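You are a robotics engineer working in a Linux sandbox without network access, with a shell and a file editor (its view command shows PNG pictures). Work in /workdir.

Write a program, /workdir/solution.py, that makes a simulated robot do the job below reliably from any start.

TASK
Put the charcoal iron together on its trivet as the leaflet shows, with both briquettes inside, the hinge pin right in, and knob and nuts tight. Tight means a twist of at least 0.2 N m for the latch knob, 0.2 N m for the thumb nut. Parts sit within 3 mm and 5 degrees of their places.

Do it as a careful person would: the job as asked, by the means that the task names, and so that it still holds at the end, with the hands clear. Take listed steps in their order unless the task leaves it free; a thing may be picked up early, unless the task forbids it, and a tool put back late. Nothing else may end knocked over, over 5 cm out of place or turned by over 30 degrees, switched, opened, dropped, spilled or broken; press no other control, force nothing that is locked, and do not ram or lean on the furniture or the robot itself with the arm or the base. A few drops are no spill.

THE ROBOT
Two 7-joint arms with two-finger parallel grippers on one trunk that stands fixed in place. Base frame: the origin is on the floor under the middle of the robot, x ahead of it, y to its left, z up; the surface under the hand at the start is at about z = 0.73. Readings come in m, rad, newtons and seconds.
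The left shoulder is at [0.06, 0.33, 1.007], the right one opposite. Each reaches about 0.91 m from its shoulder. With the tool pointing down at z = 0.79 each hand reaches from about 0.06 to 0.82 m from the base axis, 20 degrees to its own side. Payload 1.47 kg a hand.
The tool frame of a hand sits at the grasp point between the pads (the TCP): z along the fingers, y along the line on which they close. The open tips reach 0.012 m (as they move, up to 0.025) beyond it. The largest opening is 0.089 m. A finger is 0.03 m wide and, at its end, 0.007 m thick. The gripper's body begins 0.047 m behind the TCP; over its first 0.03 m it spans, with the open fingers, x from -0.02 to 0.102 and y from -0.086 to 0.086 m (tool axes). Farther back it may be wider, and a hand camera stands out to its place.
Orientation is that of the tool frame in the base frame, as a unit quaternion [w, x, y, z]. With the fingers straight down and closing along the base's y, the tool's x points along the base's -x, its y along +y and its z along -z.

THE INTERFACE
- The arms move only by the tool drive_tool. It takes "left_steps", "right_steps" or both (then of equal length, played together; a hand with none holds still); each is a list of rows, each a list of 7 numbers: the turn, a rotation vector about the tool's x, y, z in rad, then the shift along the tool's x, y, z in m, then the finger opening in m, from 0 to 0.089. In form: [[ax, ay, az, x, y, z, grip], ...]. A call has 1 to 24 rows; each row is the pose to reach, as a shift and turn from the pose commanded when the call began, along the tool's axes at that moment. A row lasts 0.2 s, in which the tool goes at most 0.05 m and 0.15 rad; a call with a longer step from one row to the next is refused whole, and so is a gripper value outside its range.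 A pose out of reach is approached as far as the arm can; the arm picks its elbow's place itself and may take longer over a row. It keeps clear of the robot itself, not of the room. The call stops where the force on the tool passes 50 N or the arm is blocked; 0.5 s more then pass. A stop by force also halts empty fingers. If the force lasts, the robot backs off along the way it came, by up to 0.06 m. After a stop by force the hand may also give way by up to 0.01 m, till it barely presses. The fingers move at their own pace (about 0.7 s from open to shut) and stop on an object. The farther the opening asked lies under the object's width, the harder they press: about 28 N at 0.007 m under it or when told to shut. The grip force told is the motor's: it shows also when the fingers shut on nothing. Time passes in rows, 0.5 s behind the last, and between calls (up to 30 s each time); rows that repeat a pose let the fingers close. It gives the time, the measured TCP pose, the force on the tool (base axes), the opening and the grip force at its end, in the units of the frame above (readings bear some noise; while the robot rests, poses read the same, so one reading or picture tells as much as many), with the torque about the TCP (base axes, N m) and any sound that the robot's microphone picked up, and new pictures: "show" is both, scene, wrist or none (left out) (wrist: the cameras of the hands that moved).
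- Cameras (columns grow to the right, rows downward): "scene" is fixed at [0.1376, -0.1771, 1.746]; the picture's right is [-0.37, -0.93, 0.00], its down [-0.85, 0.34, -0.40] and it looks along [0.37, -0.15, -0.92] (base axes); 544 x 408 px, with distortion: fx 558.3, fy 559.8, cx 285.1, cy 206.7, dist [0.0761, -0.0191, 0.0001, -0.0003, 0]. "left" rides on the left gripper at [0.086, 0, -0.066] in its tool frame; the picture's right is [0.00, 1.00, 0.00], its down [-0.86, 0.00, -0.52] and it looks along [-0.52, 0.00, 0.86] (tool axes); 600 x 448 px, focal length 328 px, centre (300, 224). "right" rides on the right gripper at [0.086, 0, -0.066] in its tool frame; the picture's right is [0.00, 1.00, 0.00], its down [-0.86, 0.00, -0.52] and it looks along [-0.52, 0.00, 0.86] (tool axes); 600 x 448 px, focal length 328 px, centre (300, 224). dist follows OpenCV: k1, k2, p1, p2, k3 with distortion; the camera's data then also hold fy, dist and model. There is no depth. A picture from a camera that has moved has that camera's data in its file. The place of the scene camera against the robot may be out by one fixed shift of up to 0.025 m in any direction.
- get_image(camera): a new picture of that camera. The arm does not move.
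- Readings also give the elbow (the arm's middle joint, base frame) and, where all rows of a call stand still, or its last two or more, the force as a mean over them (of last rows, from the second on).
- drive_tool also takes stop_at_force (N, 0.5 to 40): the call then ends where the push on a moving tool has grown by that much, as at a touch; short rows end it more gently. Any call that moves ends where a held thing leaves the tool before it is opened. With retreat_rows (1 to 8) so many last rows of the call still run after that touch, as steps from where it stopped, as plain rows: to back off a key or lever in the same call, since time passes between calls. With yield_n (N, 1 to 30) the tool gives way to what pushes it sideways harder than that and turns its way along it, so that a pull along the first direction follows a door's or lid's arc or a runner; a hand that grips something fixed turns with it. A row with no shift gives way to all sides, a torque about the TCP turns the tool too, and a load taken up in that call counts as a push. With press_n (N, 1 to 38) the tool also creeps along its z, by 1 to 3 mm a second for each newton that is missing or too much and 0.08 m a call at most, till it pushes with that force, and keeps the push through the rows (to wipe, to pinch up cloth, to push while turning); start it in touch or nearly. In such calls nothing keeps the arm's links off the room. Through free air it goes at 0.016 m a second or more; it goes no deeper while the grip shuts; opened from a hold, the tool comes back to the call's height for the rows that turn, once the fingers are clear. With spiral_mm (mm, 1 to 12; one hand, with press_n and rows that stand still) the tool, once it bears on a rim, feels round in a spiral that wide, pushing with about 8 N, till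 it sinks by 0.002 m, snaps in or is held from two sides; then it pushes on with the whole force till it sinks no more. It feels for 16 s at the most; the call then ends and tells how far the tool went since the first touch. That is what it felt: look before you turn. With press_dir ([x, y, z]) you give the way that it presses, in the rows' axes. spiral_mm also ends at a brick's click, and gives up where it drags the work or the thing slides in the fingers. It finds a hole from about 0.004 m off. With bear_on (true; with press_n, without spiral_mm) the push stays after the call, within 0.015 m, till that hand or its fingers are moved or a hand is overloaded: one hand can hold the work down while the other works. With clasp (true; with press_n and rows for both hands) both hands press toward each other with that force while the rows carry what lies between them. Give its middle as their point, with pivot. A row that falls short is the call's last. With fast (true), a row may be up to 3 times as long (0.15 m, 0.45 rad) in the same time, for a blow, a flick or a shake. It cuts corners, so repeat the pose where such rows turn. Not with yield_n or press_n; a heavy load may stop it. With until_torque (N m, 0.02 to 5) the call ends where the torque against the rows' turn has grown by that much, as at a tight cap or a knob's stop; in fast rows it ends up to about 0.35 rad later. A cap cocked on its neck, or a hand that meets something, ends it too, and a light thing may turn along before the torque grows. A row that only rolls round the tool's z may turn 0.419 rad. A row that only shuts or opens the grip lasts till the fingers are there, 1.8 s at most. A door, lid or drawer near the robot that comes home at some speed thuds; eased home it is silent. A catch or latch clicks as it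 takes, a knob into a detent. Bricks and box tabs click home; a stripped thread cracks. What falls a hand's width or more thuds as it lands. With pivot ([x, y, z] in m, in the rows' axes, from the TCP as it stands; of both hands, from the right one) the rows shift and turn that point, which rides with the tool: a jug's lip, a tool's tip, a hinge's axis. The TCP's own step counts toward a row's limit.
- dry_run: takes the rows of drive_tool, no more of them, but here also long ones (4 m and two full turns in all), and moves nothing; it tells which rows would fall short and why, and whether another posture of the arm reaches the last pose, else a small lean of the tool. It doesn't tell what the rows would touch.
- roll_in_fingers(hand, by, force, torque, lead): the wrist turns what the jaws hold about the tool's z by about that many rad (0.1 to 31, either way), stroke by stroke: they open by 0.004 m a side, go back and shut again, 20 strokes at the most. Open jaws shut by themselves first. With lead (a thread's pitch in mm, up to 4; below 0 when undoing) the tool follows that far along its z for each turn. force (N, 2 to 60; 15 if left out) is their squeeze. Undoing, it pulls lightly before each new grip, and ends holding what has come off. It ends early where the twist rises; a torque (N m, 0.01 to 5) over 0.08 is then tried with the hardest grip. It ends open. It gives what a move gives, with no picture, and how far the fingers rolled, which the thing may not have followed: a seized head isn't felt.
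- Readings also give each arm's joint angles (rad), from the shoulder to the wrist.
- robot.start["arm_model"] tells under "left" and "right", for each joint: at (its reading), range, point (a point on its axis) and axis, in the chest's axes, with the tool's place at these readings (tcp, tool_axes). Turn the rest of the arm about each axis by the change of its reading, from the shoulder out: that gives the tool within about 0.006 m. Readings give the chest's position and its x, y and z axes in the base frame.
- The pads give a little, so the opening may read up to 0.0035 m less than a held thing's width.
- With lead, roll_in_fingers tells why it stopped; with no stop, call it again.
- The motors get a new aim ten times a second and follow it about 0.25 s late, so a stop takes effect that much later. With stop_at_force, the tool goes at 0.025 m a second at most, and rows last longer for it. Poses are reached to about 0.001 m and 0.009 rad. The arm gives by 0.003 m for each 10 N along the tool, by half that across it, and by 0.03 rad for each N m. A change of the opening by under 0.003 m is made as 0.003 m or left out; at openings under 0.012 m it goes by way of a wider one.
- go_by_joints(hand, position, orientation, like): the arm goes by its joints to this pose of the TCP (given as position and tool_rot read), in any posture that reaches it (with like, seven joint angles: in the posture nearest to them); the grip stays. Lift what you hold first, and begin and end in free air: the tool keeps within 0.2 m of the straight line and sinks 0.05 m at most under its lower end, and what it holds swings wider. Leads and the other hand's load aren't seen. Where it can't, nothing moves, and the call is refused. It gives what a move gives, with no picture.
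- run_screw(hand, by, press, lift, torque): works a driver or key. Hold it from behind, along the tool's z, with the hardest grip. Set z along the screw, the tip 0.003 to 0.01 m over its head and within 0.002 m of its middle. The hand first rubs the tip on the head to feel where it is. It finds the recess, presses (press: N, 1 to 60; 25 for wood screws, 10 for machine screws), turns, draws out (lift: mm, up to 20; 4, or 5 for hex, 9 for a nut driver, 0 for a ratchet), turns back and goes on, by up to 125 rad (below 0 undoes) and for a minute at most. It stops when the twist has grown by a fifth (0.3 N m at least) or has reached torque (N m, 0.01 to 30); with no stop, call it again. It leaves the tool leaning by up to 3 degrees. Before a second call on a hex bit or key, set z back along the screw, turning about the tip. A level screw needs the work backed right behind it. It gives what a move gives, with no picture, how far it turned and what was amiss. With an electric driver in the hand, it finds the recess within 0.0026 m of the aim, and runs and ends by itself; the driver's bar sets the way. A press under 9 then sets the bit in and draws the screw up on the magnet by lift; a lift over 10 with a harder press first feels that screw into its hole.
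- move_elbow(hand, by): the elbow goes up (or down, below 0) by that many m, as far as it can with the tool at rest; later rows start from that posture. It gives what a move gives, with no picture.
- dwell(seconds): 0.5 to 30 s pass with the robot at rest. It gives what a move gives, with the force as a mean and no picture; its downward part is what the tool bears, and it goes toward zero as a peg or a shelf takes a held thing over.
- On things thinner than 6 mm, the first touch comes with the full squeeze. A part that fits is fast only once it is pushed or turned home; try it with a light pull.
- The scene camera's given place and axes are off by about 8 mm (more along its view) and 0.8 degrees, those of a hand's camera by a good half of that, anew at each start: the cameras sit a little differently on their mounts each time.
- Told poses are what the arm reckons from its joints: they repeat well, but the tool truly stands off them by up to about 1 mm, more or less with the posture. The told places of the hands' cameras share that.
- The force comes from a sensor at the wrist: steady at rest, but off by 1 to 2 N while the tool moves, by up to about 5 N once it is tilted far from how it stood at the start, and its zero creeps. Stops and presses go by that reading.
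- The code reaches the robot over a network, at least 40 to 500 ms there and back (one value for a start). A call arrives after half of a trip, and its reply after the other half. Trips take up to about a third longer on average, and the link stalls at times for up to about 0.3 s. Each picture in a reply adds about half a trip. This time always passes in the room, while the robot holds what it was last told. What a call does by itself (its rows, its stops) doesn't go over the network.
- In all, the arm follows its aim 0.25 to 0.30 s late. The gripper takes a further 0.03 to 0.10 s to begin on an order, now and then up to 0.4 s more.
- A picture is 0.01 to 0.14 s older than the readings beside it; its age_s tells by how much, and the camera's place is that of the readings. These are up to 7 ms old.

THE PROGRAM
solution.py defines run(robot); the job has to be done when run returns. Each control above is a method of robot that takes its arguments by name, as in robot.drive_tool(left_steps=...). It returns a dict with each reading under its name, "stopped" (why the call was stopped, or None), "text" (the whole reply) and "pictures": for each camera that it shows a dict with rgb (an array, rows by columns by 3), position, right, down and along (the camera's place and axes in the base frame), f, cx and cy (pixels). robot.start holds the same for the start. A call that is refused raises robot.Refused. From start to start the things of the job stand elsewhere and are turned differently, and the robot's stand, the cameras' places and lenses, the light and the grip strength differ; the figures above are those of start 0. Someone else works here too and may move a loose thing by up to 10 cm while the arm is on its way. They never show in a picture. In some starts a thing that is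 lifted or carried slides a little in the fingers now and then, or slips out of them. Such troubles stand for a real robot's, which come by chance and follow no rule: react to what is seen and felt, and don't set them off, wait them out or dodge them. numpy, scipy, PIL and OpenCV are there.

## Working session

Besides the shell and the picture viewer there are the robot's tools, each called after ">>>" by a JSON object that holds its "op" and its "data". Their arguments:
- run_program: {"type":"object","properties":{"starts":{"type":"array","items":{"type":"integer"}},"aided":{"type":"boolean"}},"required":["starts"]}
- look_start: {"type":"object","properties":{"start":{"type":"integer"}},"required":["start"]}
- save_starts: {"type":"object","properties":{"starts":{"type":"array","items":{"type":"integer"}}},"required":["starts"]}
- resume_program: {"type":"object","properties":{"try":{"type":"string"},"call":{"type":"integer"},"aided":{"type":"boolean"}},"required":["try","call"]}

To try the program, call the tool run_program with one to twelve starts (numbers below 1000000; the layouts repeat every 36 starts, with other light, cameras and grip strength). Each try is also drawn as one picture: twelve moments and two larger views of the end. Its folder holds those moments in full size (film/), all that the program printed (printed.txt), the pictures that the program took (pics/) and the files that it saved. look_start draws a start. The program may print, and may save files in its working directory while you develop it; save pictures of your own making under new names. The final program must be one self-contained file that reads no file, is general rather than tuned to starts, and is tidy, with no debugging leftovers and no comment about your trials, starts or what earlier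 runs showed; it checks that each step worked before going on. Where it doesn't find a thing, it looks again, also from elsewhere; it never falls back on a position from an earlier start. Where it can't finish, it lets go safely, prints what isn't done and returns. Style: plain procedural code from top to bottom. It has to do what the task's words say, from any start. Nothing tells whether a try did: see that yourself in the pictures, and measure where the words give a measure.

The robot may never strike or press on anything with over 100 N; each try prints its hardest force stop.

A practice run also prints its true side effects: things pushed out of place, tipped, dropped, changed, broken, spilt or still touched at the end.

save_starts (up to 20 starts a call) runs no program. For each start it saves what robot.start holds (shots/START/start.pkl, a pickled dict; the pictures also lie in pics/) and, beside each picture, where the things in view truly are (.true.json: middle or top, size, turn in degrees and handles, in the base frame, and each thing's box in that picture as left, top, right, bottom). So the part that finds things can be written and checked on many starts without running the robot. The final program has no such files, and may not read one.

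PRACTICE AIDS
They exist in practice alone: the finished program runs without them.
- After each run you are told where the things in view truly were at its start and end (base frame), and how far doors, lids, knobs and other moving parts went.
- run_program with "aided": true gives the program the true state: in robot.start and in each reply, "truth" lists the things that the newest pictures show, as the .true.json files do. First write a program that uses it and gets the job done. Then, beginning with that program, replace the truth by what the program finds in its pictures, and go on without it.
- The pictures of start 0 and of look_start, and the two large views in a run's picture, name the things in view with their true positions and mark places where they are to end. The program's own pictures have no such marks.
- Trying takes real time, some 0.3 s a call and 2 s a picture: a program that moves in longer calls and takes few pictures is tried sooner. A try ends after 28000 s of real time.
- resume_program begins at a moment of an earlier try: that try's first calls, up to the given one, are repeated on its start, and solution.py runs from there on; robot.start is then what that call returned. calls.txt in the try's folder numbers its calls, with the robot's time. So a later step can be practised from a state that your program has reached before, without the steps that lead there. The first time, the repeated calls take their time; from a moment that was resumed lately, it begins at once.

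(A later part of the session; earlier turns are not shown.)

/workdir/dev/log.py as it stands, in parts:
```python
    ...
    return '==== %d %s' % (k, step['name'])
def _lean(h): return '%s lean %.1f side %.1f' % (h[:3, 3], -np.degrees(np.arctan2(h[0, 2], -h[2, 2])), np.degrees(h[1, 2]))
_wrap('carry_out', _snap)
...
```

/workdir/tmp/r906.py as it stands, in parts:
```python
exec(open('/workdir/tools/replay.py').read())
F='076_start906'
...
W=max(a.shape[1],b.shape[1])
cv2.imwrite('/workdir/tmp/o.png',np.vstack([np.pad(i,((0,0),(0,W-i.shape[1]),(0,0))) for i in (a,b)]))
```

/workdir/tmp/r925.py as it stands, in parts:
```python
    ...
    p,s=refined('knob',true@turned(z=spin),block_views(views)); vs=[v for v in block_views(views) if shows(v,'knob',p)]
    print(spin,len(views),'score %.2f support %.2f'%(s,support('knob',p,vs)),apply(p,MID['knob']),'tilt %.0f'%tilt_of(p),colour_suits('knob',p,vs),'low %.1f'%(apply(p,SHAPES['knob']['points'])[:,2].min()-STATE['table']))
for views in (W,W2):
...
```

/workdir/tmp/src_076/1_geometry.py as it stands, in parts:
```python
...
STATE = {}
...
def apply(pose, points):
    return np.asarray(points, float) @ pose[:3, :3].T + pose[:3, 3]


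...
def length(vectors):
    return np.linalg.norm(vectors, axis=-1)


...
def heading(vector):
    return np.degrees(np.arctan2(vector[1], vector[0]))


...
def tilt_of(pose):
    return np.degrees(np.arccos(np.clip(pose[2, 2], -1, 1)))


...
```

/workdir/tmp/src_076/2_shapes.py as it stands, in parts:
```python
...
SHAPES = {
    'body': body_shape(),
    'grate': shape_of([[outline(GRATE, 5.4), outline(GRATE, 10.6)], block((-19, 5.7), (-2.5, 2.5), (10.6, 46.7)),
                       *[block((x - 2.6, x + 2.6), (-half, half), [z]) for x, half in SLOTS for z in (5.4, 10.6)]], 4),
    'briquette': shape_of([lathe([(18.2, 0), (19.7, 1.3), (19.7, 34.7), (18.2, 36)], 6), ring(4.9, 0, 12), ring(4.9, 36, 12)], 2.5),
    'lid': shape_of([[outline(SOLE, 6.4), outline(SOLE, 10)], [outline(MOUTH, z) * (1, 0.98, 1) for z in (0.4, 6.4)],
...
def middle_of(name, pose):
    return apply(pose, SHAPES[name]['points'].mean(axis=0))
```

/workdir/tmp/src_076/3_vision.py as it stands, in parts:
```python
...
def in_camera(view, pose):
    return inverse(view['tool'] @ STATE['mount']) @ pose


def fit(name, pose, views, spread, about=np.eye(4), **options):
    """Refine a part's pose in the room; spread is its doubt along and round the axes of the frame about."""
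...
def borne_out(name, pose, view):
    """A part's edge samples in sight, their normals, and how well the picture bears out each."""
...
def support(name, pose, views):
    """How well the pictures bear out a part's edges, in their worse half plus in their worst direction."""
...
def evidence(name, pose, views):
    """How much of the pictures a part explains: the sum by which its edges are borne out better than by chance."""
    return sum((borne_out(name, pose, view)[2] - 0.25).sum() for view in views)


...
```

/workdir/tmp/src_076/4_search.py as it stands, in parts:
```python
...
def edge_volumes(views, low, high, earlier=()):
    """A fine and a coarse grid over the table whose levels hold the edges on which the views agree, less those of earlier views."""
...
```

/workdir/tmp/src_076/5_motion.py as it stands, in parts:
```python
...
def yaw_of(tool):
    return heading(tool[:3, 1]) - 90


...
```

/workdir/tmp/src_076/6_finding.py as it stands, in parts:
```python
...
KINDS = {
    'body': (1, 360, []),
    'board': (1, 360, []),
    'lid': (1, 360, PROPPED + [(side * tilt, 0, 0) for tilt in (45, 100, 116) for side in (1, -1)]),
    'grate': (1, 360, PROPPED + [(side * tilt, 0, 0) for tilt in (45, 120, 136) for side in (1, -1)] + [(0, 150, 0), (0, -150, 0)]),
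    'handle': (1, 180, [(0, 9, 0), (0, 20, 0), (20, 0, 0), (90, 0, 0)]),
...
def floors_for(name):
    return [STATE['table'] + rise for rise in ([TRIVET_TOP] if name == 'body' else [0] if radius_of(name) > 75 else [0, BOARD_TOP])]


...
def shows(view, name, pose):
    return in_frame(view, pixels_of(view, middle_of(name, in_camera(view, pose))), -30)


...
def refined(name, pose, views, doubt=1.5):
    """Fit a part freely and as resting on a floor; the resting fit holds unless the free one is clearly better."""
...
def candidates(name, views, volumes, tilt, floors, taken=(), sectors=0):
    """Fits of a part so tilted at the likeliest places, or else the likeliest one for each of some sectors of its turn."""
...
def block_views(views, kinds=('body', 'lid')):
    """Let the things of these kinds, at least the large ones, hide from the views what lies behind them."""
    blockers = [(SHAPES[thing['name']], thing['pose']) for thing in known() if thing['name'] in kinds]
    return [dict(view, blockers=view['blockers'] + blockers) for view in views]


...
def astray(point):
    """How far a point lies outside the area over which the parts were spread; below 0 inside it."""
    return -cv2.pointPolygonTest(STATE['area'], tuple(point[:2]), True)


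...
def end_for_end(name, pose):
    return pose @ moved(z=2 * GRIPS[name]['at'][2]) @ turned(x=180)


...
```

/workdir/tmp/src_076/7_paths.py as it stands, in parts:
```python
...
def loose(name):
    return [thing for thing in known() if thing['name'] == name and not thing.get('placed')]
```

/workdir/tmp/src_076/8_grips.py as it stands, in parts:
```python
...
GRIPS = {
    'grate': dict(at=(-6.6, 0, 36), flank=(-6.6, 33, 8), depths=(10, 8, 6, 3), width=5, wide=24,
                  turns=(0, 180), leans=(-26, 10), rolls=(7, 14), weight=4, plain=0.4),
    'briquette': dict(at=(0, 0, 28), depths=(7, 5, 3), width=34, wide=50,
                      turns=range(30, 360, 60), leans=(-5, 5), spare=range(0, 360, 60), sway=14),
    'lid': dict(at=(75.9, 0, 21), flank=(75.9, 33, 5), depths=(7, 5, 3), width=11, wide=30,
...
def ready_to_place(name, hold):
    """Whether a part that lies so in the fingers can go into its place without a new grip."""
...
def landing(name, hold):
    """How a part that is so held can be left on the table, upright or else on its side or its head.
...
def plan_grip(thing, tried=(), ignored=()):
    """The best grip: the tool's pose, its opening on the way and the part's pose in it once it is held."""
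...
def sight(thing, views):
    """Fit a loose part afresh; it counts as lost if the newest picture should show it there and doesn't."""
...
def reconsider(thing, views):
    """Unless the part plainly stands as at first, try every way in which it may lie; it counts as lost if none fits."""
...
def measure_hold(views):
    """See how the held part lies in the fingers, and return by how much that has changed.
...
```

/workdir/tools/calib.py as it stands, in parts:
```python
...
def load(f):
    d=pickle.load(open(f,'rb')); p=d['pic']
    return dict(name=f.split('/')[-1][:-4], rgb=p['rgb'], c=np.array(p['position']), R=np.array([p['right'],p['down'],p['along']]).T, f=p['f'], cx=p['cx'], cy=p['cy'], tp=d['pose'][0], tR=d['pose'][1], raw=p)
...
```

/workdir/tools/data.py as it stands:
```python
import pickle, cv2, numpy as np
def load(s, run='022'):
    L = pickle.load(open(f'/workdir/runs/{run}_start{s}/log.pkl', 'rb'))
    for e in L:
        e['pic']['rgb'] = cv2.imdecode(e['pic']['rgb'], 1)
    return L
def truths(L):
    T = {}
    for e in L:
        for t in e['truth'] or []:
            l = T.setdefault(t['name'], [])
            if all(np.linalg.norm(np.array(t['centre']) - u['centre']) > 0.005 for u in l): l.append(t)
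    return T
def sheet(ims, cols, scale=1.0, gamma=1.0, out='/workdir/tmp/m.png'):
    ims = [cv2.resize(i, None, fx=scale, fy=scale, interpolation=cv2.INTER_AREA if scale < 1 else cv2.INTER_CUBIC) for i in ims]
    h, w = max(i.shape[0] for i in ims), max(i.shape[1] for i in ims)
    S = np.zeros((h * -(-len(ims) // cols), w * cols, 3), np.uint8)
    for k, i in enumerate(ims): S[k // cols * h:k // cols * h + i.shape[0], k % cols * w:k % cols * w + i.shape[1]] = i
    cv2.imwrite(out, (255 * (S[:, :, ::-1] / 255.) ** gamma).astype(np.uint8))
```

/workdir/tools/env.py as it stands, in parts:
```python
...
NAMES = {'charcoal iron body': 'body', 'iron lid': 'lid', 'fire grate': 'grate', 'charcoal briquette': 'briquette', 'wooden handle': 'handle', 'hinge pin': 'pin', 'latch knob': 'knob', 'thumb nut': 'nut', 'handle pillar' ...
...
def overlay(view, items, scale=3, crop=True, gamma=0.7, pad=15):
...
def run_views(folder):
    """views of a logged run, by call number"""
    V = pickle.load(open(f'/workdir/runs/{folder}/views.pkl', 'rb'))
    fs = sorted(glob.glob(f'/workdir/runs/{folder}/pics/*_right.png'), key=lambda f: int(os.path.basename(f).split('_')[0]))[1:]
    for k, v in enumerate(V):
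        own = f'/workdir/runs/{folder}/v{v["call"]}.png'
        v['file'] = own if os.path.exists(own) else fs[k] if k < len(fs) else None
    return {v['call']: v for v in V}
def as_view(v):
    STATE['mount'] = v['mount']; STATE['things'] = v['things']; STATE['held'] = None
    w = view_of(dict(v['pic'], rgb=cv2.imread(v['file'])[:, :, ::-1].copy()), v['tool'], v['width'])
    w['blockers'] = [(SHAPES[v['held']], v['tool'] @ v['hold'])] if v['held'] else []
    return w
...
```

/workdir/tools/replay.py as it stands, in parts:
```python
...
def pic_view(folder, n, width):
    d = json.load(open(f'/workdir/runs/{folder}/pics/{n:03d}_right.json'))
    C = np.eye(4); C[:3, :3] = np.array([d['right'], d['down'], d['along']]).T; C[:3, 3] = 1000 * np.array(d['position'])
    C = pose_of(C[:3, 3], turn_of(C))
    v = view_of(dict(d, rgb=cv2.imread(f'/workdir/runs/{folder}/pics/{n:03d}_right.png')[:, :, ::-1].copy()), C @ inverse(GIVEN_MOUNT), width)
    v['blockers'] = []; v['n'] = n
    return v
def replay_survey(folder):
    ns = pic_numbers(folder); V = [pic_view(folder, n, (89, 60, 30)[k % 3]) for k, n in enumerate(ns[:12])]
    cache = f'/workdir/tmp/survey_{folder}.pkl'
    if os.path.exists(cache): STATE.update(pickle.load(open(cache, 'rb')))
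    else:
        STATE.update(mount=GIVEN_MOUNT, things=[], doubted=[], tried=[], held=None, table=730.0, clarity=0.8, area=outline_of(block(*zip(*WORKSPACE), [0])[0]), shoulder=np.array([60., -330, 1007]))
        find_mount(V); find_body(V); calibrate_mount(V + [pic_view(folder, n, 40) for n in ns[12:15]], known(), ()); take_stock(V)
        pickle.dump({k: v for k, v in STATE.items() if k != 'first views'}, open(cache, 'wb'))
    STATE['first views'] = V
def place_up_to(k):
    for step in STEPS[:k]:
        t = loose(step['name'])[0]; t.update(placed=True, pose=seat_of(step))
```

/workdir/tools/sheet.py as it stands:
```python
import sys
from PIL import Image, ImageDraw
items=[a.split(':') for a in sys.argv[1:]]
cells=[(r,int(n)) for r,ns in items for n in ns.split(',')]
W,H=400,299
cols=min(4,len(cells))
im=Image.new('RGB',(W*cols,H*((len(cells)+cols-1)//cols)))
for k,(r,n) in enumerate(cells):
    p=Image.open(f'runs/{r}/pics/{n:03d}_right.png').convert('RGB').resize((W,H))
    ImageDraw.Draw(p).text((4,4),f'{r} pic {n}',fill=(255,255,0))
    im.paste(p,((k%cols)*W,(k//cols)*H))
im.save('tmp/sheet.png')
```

```bash
cd /workdir && python3 tools/sheet.py 076_start906:747,751,869,872,793,796,1039,1052,1132,1135,1211,1214; for r in 039_start37 039_start43 040_start16 072_start961; do echo == $r; grep -B4 "something else" runs/$r/trace.txt | cut -c1-200; done; cat runs/050_start726/printed.txt
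```

```text
== 039_start37
 742  1526 reconsider -> [ 576.2 -544.3  739.5] y88.5 t12.9 s0.26 err [-21.4  33.1   0.2] dy100.5 truetilt 90
 742  1526 plan_grip -> pin tool [ 580.1 -560.4  762. ] y267.4 t17.8 w34 hold [20.8 -0.  18.6] lean 8.0 side -0.0
 745  1531 sight -> [ 576.3 -544.5  739.1] y88.5 t16.6 s0.27 err [-21.4  32.9  -0.2] dy100.5 truetilt 90
 748  1535 sight -> [ 576.5 -545.4  738.3] y89.2 t16.3 s0.16 err [-21.3  32.1  -0.3] dy101.2 truetilt 90
 748  1535 reconsider SETBACK what lies there is something else
== 039_start43
 498  1006 carry_out ==== 7 pillar
 498  1006 plan_grip -> pillar tool [ 848.2 -226.1  787.1] y51.4 t22.6 w34 hold [12.7  0.  59.2] lean 16.0 side 0.0
 501  1014 sight -> [ 860.3 -224.9  728.8] y157.3 t9.8 s0.24 err [294.6  56.1 -95.6] dy0.3 truetilt 180
 503  1018 sight -> [ 857.8 -220.8  727. ] y157.6 t6.1 s0.22 err [293.9  58.3 -97.1] dy-0.4 truetilt 180
 503  1018 reconsider SETBACK what lies there is something else
--
 516  1041 plan_grip -> pillar tool [674.4  66.1 763.1] y268.0 t59.0 w34 hold [ 6.4  0.  60.6] lean 8.0 side 0.0
 518  1056 ELBOW now -13
 520  1058 sight -> [688.7 113.4 737.6] y-97.9 t64.4 s0.18 err [ 121.3  369.  -102.3] dy0.1 truetilt 180
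 523  1064 sight -> [687.9 115.2 744.9] y-97.0 t68.7 s0.26 err [118.8 370.4 -96.9] dy-0.0 truetilt 180
 523  1064 reconsider SETBACK what lies there is something else
--
 745  1535 search -> pillar [ 876.  -342.5  748. ] y-92.7 t86.2 s0.42 err [ 313.7  -90.4 -102.2] dy0.3 truetilt 180 lacking: 
 745  1535 plan_grip -> pillar tool [ 864.7 -384.8  766.8] y89.5 t38.6 w34 hold [-28.8  -0.   38. ] lean -60.0 side -0.0
 748  1550 sight -> [ 880.5 -345.4  753.3] y-90.3 t84.4 s0.13 err [314.5 -92.8 -96. ] dy-0.3 truetilt 180
 751  1555 sight -> [ 872.7 -341.5  759.7] y91.2 t94.0 s0.15 err [312.3 -89.4 -94.3] dy0.2 truetilt 180
 751  1555 reconsider SETBACK what lies there is something else
--
 771  1606 reconsider -> [ 873.8 -226.   761. ] y85.7 t100.6 s0.42 err [310.7  26.6 -96.1] dy-0.3 truetilt 180
 771  1606 plan_grip -> pillar tool [ 862.3 -228.8  767. ] y248.0 t58.8 w34 hold [-39.8  -0.   38. ] lean -60.0 side 0.0
 775  1616 sight -> [ 871.7 -225.2  764.7] y87.2 t108.2 s0.30 err [310.9  28.2 -96. ] dy0.2 truetilt 180
 778  1622 sight -> [ 872.9 -223.1  764.8] y88.3 t107.3 s0.19 err [311.1  30.2 -95.5] dy0.3 truetilt 180
 778  1622 reconsider SETBACK what lies there is something else
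== 040_start16
 225   461 sight -> [465.1 143.5 755.5] y19.3 t168.1 s0.21 
 225   461 plan_grip -> knob tool [464.1 143.7 762.3] y155.2 t5.6 w40 hold [ 0.  -0.  27.9] lean 0.0 side -0.0
 228   472 sight -> [464.7 144.8 735.9] y9.1 t0.0 s0.20 
 230   474 sight -> [464.7 144.7 736. ] y9.1 t0.0 s0.22 
 230   474 reconsider SETBACK what lies there is something else
== 072_start961
 479  1189 search -> knob [ 481.7 -191.   821. ] y59.7 t9.0 s0.18  lacking: 
 479  1189 plan_grip -> knob tool [ 480.9 -194.1  852.7] y179.9 t5.8 w40 hold [ 1.4  0.  31.8] lean 8.0 side -0.0
 481  1223 sight -> [ 484.7 -193.3  820. ] y61.1 t19.1 s0.14 
 484  1228 sight -> [ 487.7 -193.6  820.2] y65.3 t19.1 s0.21 
 484  1228 reconsider SETBACK what lies there is something else
nut: it slipped out of the fingers
nut: it isn't where it was
nut: what lies there is something else
nut: what lies there is something else
nut: it isn't where it was
nut: it isn't where it was
nut: it isn't where it was
done
```

View /workdir/tmp/sheet.png

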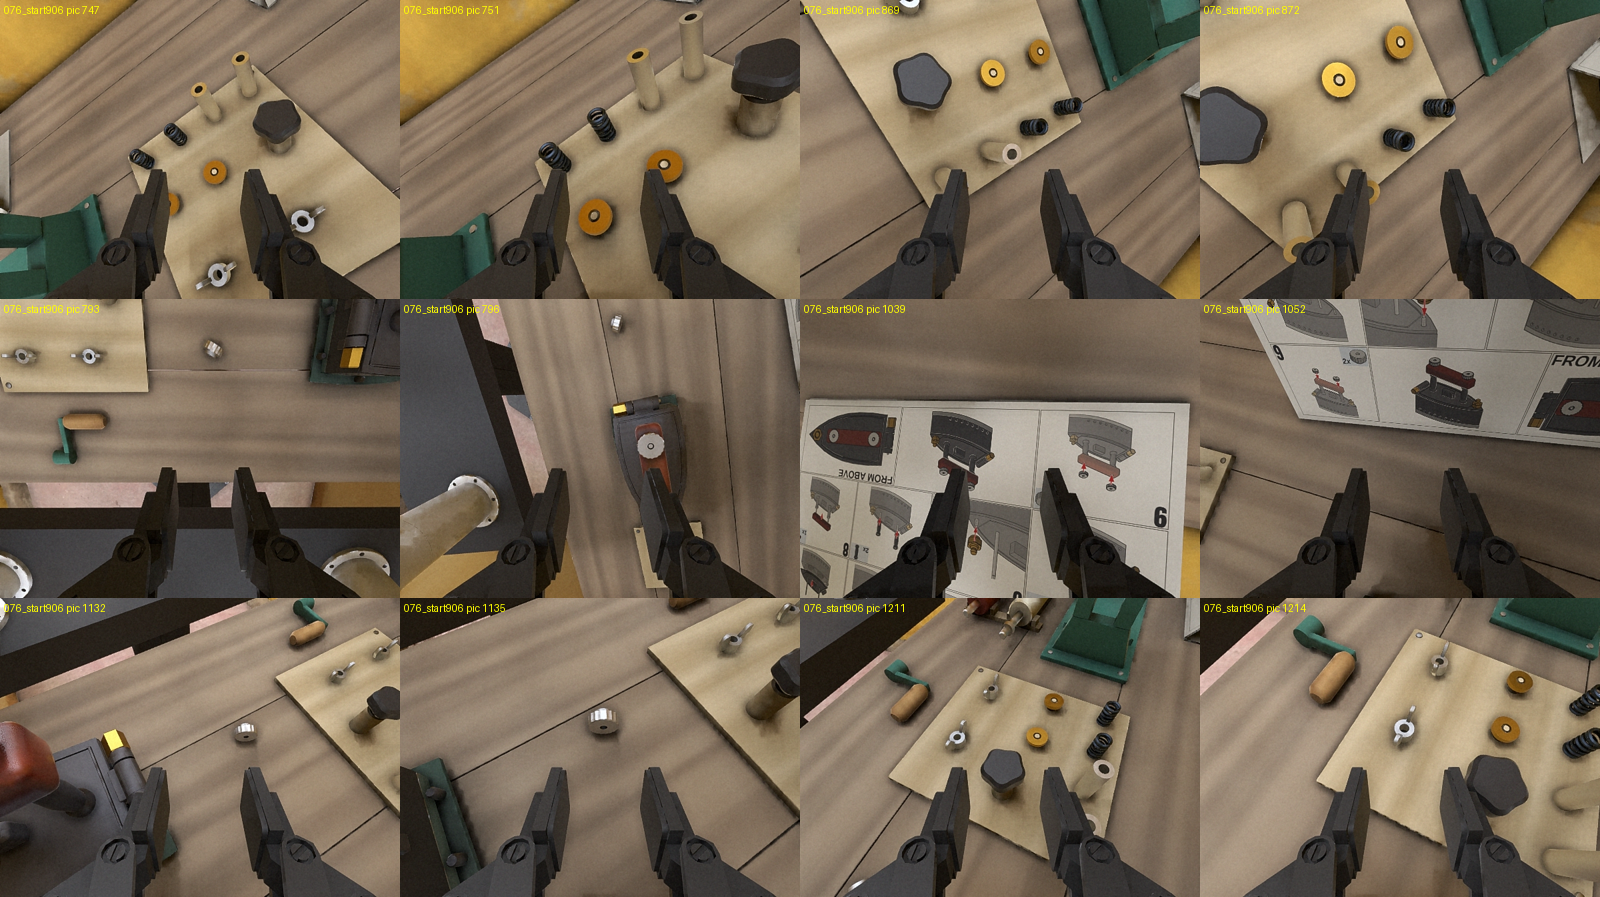

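```bash
cd /workdir && cat > tmp/r906b.py <<'EOF'
exec(open('/workdir/tools/replay.py').read())
F='076_start906'
replay_survey(F)
place_up_to(10)
for t in loose('nut'): t['lost']=True
first=block_views(STATE['first views'], ())
for pics,spot in (((586,590),(443,-62)),((669,673),(443,-62)),((1132,1135),(443,-62)),((747,751),None),((869,872),None),((1211,1214),None)):
    V=[pic_view(F,n,40) for n in pics]
    Vb=block_views(V,('body',*GRIPS))
    T=V[-1]['tool']; 
    if spot is None:
        spots=[(T[:3,3]+T[:3,2]*(z-T[2,3])/T[2,2])[:2] for z in (745,)]
    else: spots=[spot]
    for s in spots:
        vol=edge_volumes(Vb,np.array(s)-70,np.array(s)+70)
        fs=sorted([t for tilt in [(0,0,0)]+KINDS['nut'][2] for t in candidates('nut',Vb,vol,tilt,floors_for('nut')+[STATE['table']+20])],key=lambda t:-t['score'])
        seen=[]
        for r in fs:
            m=middle_of('nut',r['pose'])
            if any(length(m-o)<15 for o in seen): continue
            seen.append(m)
            sh=[v for v in first if shows(v,'nut',r['pose'])]
            print(pics,m.round(),'t%.0f'%tilt_of(r['pose']),'score %.2f'%r['score'],'ev %.0f'%evidence('nut',r['pose'],Vb),'before %.2f (%d views)'%(support('nut',r['pose'],sh),len(sh)),'refit %.2f'%refined('nut',r['pose'],sh)[1],'astray %.0f'%astray(m))
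            if len(seen)>2: break
EOF
OMP_NUM_THREADS=1 python3 tmp/r906b.py; ls -la tmp/bench_*.pkl
```

```text
(586, 590) [441. -59. 751.] t161 score 0.34 ev 9 before 0.05 (9 views) refit 0.10 astray -69
(586, 590) [444. -63. 736.] t8 score 0.32 ev 11 before 0.09 (9 views) refit 0.14 astray -73
(586, 590) [428. -49. 765.] t154 score 0.18 ev -22 before 0.07 (9 views) refit 0.14 astray -59
(669, 673) [446. -63. 748.] t158 score 0.39 ev 20 before 0.09 (9 views) refit 0.13 astray -73
(669, 673) [436. -53. 741.] t154 score 0.19 ev -14 before 0.06 (9 views) refit 0.08 astray -63
(669, 673) [459. -72. 758.] t156 score 0.15 ev -18 before 0.12 (9 views) refit 0.12 astray -68
(1132, 1135) [453. -69. 751.] t62 score 0.32 ev 24 before 0.09 (9 views) refit 0.20 astray -72
(1132, 1135) [438. -60. 735.] t0 score 0.31 ev 8 before 0.06 (9 views) refit 0.14 astray -70
(1132, 1135) [420.  -6. 755.] t6 score 0.13 ev -27 before 0.10 (9 views) refit 0.16 astray -16
(747, 751) [587. 155. 741.] t60 score 0.41 ev 28 before 0.24 (4 views) refit 0.31 astray 174
(747, 751) [590. 207. 750.] t93 score 0.37 ev 22 before 0.08 (2 views) refit 0.33 astray 220
(747, 751) [578. 203. 760.] t150 score 0.30 ev 12 before 0.19 (2 views) refit 0.44 astray 212
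(869, 872) [581. 152. 744.] t0 score 0.47 ev 9 before 0.27 (4 views) refit 0.34 astray 168
(869, 872) [515. 142. 736.] t29 score 0.41 ev 60 before 0.36 (6 views) refit 0.23 astray 134
(869, 872) [588. 163. 736.] t0 score 0.37 ev 13 before 0.09 (4 views) refit 0.17 astray 181
(1211, 1214) [437.  96. 741.] t151 score 0.35 ev 9 before 0.26 (6 views) refit 0.28 astray 86
(1211, 1214) [437.  88. 756.] t167 score 0.32 ev -2 before 0.18 (6 views) refit 0.26 astray 78
(1211, 1214) [363. 126. 754.] t33 score 0.26 ev -1 before 0.05 (4 views) refit 0.15 astray 126
-rw-r--r-- 1 agent agent  40620 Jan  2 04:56 tmp/bench_new0.pkl
-rw-r--r-- 1 agent agent 180403 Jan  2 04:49 tmp/bench_new1.pkl
-rw-r--r-- 1 agent agent 380419 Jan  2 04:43 tmp/bench_old0.pkl
-rw-r--r-- 1 agent agent 346164 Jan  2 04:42 tmp/bench_old1.pkl
```

```bash
cd /workdir && cat > tmp/r906c.py <<'EOF'
exec(open('/workdir/tools/replay.py').read())
F='076_start906'
replay_survey(F)
place_up_to(10)
STATE['bumps']=[]
t=loose('nut')[0]
print('nut', middle_of('nut',t['pose']), tilt_of(t['pose']), heading(t['pose'][:3,2]))
def _lean(h): return '%s lean %.1f side %.1f' % (h[:3, 3], -np.degrees(np.arctan2(h[0, 2], -h[2, 2])), np.degrees(h[1, 2]))
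V=[pic_view(F,n,40) for n in (559,562)]
sight(t,V[:1]); sight(t,V); reconsider(t,V)
print('nut', middle_of('nut',t['pose']), tilt_of(t['pose']), heading(t['pose'][:3,2]))
p=plan_grip(t); print('plan', p['tool'][:3,3], yaw_of(p['tool']), 180-tilt_of(p['tool']), _lean(p['hold']), ready_to_place('nut',p['hold']))
c,rel,rest=landing('nut',p['hold']); print('landing',c,tilt_of(rel),tilt_of(rest))
for n in (562,565,570):
    T=pic_view(F,n,40)['tool']; print(n,T[:3,3],yaw_of(T),180-tilt_of(T))
v=pic_view(F,570,26)
STATE.update(held=t,hold=p['hold'],gripped=p['hold'])
print(measure_hold([v]), _lean(STATE['hold']))
c,rel,rest=landing('nut',STATE['hold']); print('landing',c,tilt_of(rel),tilt_of(rest))
ims=[overlay(pic_view(F,n,40),[(SHAPES['nut'],in_camera(pic_view(F,n,40),t['pose']))],scale=4,pad=30) for n in (562,565)]+[overlay(v,[(SHAPES['nut'],in_camera(v,v['tool']@STATE['hold']))],scale=4,pad=30)]
H=max(i.shape[0] for i in ims)
cv2.imwrite(f'/workdir/tmp/o.png', np.hstack([np.pad(i,((0,H-i.shape[0]),(0,0),(0,0))) for i in ims])[:,:,::-1])
EOF
OMP_NUM_THREADS=1 python3 tmp/r906c.py; ls -d runs/*_start6 runs/*_start42 runs/*_start726
```

```text
nut [ 422.74 -432.37  740.55] 52.10791774762187 89.79900956569521
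nut [ 422.36 -432.48  740.31] 49.764256920156896 89.56725052417916
plan [ 422.75 -439.84  767.28] -269.78677720729627 4.820639042510834 [-4.64  0.   31.22] lean 45.0 side 0.0 False
landing 3.14 27.999999999999996 0.0
562 [ 422.26 -431.94  856.69] 89.08385342672113 5.044553224610155
565 [ 422.04 -436.25  806.7 ] 89.1381831708421 4.972524375212316
570 [ 422.32 -440.08  787.05] 89.63738244152509 4.288981975287271
27.455224087931075 [-16.1    0.07  17.85] lean -133.4 side -0.2
landing 10.867032593408007 89.99899900794424 89.99899900794424
runs/022_start6
runs/025_start6
runs/029_start6
runs/031_start6
runs/032_start6
runs/035_start42
runs/036_start42
runs/037_start42
runs/038_start42
runs/039_start42
runs/050_start726
```

View /workdir/tmp/o.png

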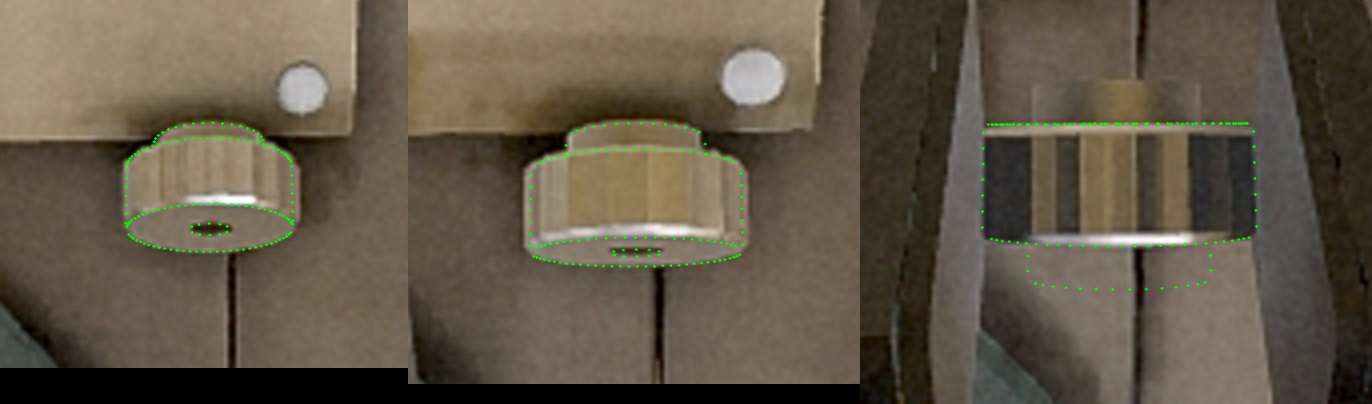

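```bash
cd /workdir && cat > tmp/r906d.py <<'EOF'
exec(open('/workdir/tools/replay.py').read())
F='076_start906'
replay_survey(F)
place_up_to(10)
t=loose('nut')[0]
def _lean(h): return '%s lean %.1f side %.1f' % (h[:3, 3], -np.degrees(np.arctan2(h[0, 2], -h[2, 2])), np.degrees(h[1, 2]))
V=[pic_view(F,n,40) for n in (559,562)]
sight(t,V[:1]); sight(t,V); reconsider(t,V)
p=plan_grip(t)
v=pic_view(F,570,26); views=[dict(v,tool=np.eye(4),blockers=())]; name='nut'; H=p['hold']
def show(tag,h): print(tag,_lean(h),'sup %.2f ev %.1f n %d'%(support(name,h,views),evidence(name,h,views),len(borne_out(name,h,views[0])[0])))
firm=fit(name,H,views,(0.6, 0.15, 0.15, 0.05, 0.25, 0.15)); show('firm',firm)
S=[fit(name,H,views,(2 * k, 0.2, 2 * k, 0.1, 4 * k, 0.3)) for k in (1,2.5)]
for s in S: show('slid',s)
fl=fit(name,end_for_end(name,firm),views,(2,0.2,2,0.1,4,0.3)); show('flip',fl)
back=fit(name,end_for_end(name,fl),views,(2,0.2,2,0.1,4,0.3)); show('back',back)
back2=end_for_end(name,fl); show('back0',back2)
ims=[overlay(v,[(SHAPES['nut'],in_camera(v,v['tool']@h))],scale=3,pad=30,gamma=0.6) for h in (firm,S[0],fl,back)]
Hh=max(i.shape[0] for i in ims)
cv2.imwrite(f'/workdir/tmp/o.png', np.hstack([np.pad(i,((0,Hh-i.shape[0]),(0,0),(0,0))) for i in ims])[:,:,::-1])
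EOF
OMP_NUM_THREADS=1 python3 tmp/r906d.py; grep -c . /dev/null; grep -h "measure_hold" runs/*/trace.txt | awk '{for(i=1;i<=NF;i++) if($i=="lean" && ($(i+1)>120||$(i+1)<-120)) print}' | head -20
```

```text
firm [-4.06  0.04 30.95] lean 45.3 side 0.1 sup 0.99 ev 38.1 n 102
slid [-3.11  0.   30.3 ] lean 46.6 side 0.2 sup 1.09 ev 57.0 n 135
slid [-3.08  0.   30.27] lean 46.6 side 0.2 sup 1.09 ev 57.0 n 135
flip [-16.1    0.07  17.85] lean -133.4 side -0.2 sup 0.98 ev 51.0 n 129
back [-3.07 -0.01 30.25] lean 46.6 side 0.3 sup 1.08 ev 57.1 n 135
back0 [-3.01 -0.01 30.21] lean 46.6 side 0.2 sup 1.08 ev 57.0 n 135
0
 267   545 measure_hold -> [-6.9  0.  23.3] lean -127.6 side -1.0 s0.42 err [-1.   0.6 -1.9] dy15.4 truetilt 123
 294   641 measure_hold -> [17.7 -0.  10.2] lean 135.2 side -0.0 s0.95 
 264   568 measure_hold -> [17.9  0.  11. ] lean 135.0 side 0.0 s0.82 err [ 0.3 -0.8 -1.4] dy5.7 truetilt 121
  82   224 measure_hold -> [19.6  0.1 12.4] lean 124.9 side -0.0 s0.55 err [-0.4 -0.7 -1.4] dy-23.3 truetilt 121
```

View /workdir/tmp/o.png

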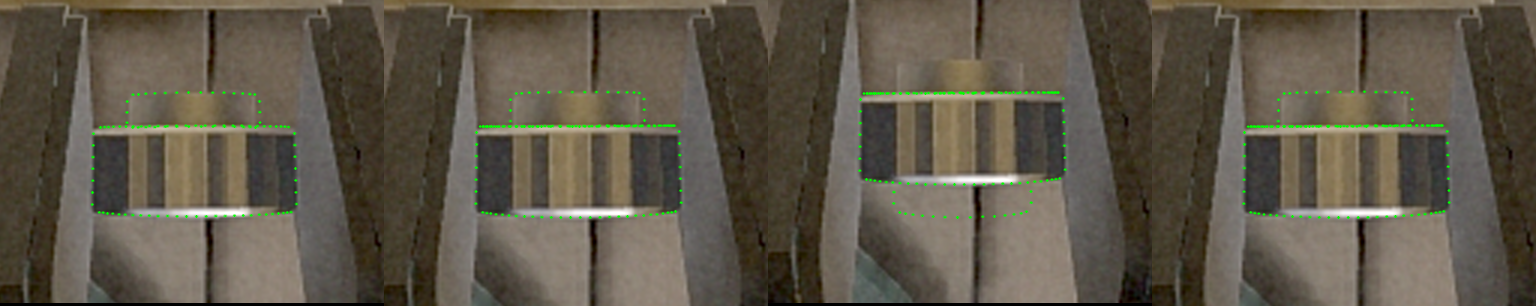

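```bash
cd /workdir && cat > tmp/flip.py <<'EOF'
exec(open('/workdir/tools/env.py').read())
fs=sorted(glob.glob('/workdir/runs/*/views.pkl'))
fs=[f for f in fs if int(f.split('/')[3][:3])>=36][int(sys.argv[1])::2]
name='nut'; rows=[]
for f in fs:
    folder=f.split('/')[3]
    try: V=run_views(folder)
    except Exception as e: continue
    for c,v in V.items():
        if v['held']!='nut' or not v['file'] or not os.path.exists(v['file']): continue
        w=as_view(v); views=[dict(w,tool=np.eye(4),blockers=())]; H=v['hold']
        firm=fit(name,H,views,(0.6, 0.15, 0.15, 0.05, 0.25, 0.15))
        slid=max((fit(name,H,views,(2*k,0.2,2*k,0.1,4*k,0.3)) for k in (1,2.5)),key=lambda h:support(name,h,views))
        if support(name,slid,views)>1.12*support(name,firm,views)+0.03: firm=slid
        fl=fit(name,end_for_end(name,firm),views,(2,0.2,2,0.1,4,0.3))
        e=[evidence(name,h,views) for h in (firm,slid,end_for_end(name,fl),fl)]
        P=v['tool']@H; tt=None
        ts=[t for t in v['truth'] or [] if NAMES.get(t['name'])=='nut']
        if ts:
            t=min(ts,key=lambda t:length(1000*np.array(t['centre'])-apply(P,(0,0,7)))); tt=t['tilt']
        rows.append((folder,c,tilt_of(P),tt,*e))
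pickle.dump(rows,open('/workdir/tmp/flip%s.pkl'%sys.argv[1],'wb'))
EOF
(OMP_NUM_THREADS=1 python3 tmp/flip.py 0 & OMP_NUM_THREADS=1 python3 tmp/flip.py 1; wait) 2>&1 | tail -5
python3 - <<'EOF'
import pickle,numpy as np
R=pickle.load(open('/workdir/tmp/flip0.pkl','rb'))+pickle.load(open('/workdir/tmp/flip1.pkl','rb'))
print(len(R))
for r in sorted(R,key=lambda r:-(r[7]-r[4]))[:40]:
    print(r[0],r[1],'believed %.0f true %s'%(r[2],r[3]),'old %.0f new %.0f vsback %.0f'%(r[7]-r[4],r[7]-max(r[4:7]),r[7]-r[6]))
print('true flips:')
for r in R:
    if r[3] is not None and abs(r[3]-r[2])>90: print(r[0],r[1],'believed %.0f true %s'%(r[2],r[3]),'old %.0f new %.0f vsback %.0f'%(r[7]-r[4],r[7]-max(r[4:7]),r[7]-r[6]))
EOF
```

```text
176
075_start14 549 believed 0 true 0 old -4 new -5 vsback -5
075_start14 455 believed 91 true 90 old -4 new -4 vsback -0
075_start14 525 believed 91 true 90 old -5 new -5 vsback 6
075_start14 418 believed 0 true 1 old -6 new -9 vsback -9
075_start14 497 believed 0 true 0 old -7 new -9 vsback -7
075_start14 477 believed 0 true 1 old -9 new -17 vsback -6
042_start18 616 believed 0 true None old -10 new -18 vsback -16
074_start961 513 believed 0 true 0 old -11 new -17 vsback -12
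042_start18 542 believed 0 true None old -11 new -19 vsback -17
042_start18 618 believed 0 true None old -12 new -19 vsback -15
042_start18 692 believed 0 true None old -12 new -22 vsback -21
042_start20 550 believed 1 true None old -13 new -15 vsback -15
042_start22 472 believed 0 true None old -13 new -18 vsback -14
042_start18 544 believed 0 true None old -13 new -19 vsback -14
042_start18 694 believed 0 true None old -14 new -23 vsback -22
069_start776 649 believed 0 true None old -14 new -17 vsback -14
042_start18 620 believed 0 true None old -14 new -21 vsback -19
072_start925 575 believed 0 true None old -14 new -15 vsback -15
042_start18 546 believed 0 true None old -15 new -21 vsback -18
069_start740 667 believed 0 true None old -15 new -19 vsback -17
043_start55 691 believed 0 true 1 old -15 new -20 vsback -12
042_start18 623 believed 0 true None old -15 new -21 vsback -18
069_start812 563 believed 0 true None old -16 new -16 vsback -15
042_start19 524 believed 0 true None old -16 new -20 vsback -18
042_start18 697 believed 0 true None old -16 new -22 vsback -19
072_start925 579 believed 0 true None old -16 new -18 vsback -17
072_start925 672 believed 0 true None old -16 new -22 vsback -22
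072_start925 581 believed 0 true None old -16 new -21 vsback -20
042_start18 470 believed 1 true None old -16 new -20 vsback -18
043_start59 638 believed 0 true 0 old -17 new -18 vsback -16
043_start55 615 believed 0 true 0 old -17 new -21 vsback -11
072_start925 670 believed 0 true None old -17 new -22 vsback -21
072_start925 667 believed 0 true None old -17 new -17 vsback -17
072_start925 584 believed 0 true None old -17 new -19 vsback -17
069_start740 571 believed 0 true None old -17 new -19 vsback -14
042_start23 545 believed 0 true None old -17 new -21 vsback -18
074_start961 402 believed 0 true 0 old -18 new -21 vsback -16
043_start55 848 believed 0 true 3 old -18 new -18 vsback -16
043_start59 534 believed 0 true 0 old -18 new -19 vsback -18
051_start728 475 believed 0 true 0 old -18 new -20 vsback -9
true flips:
```

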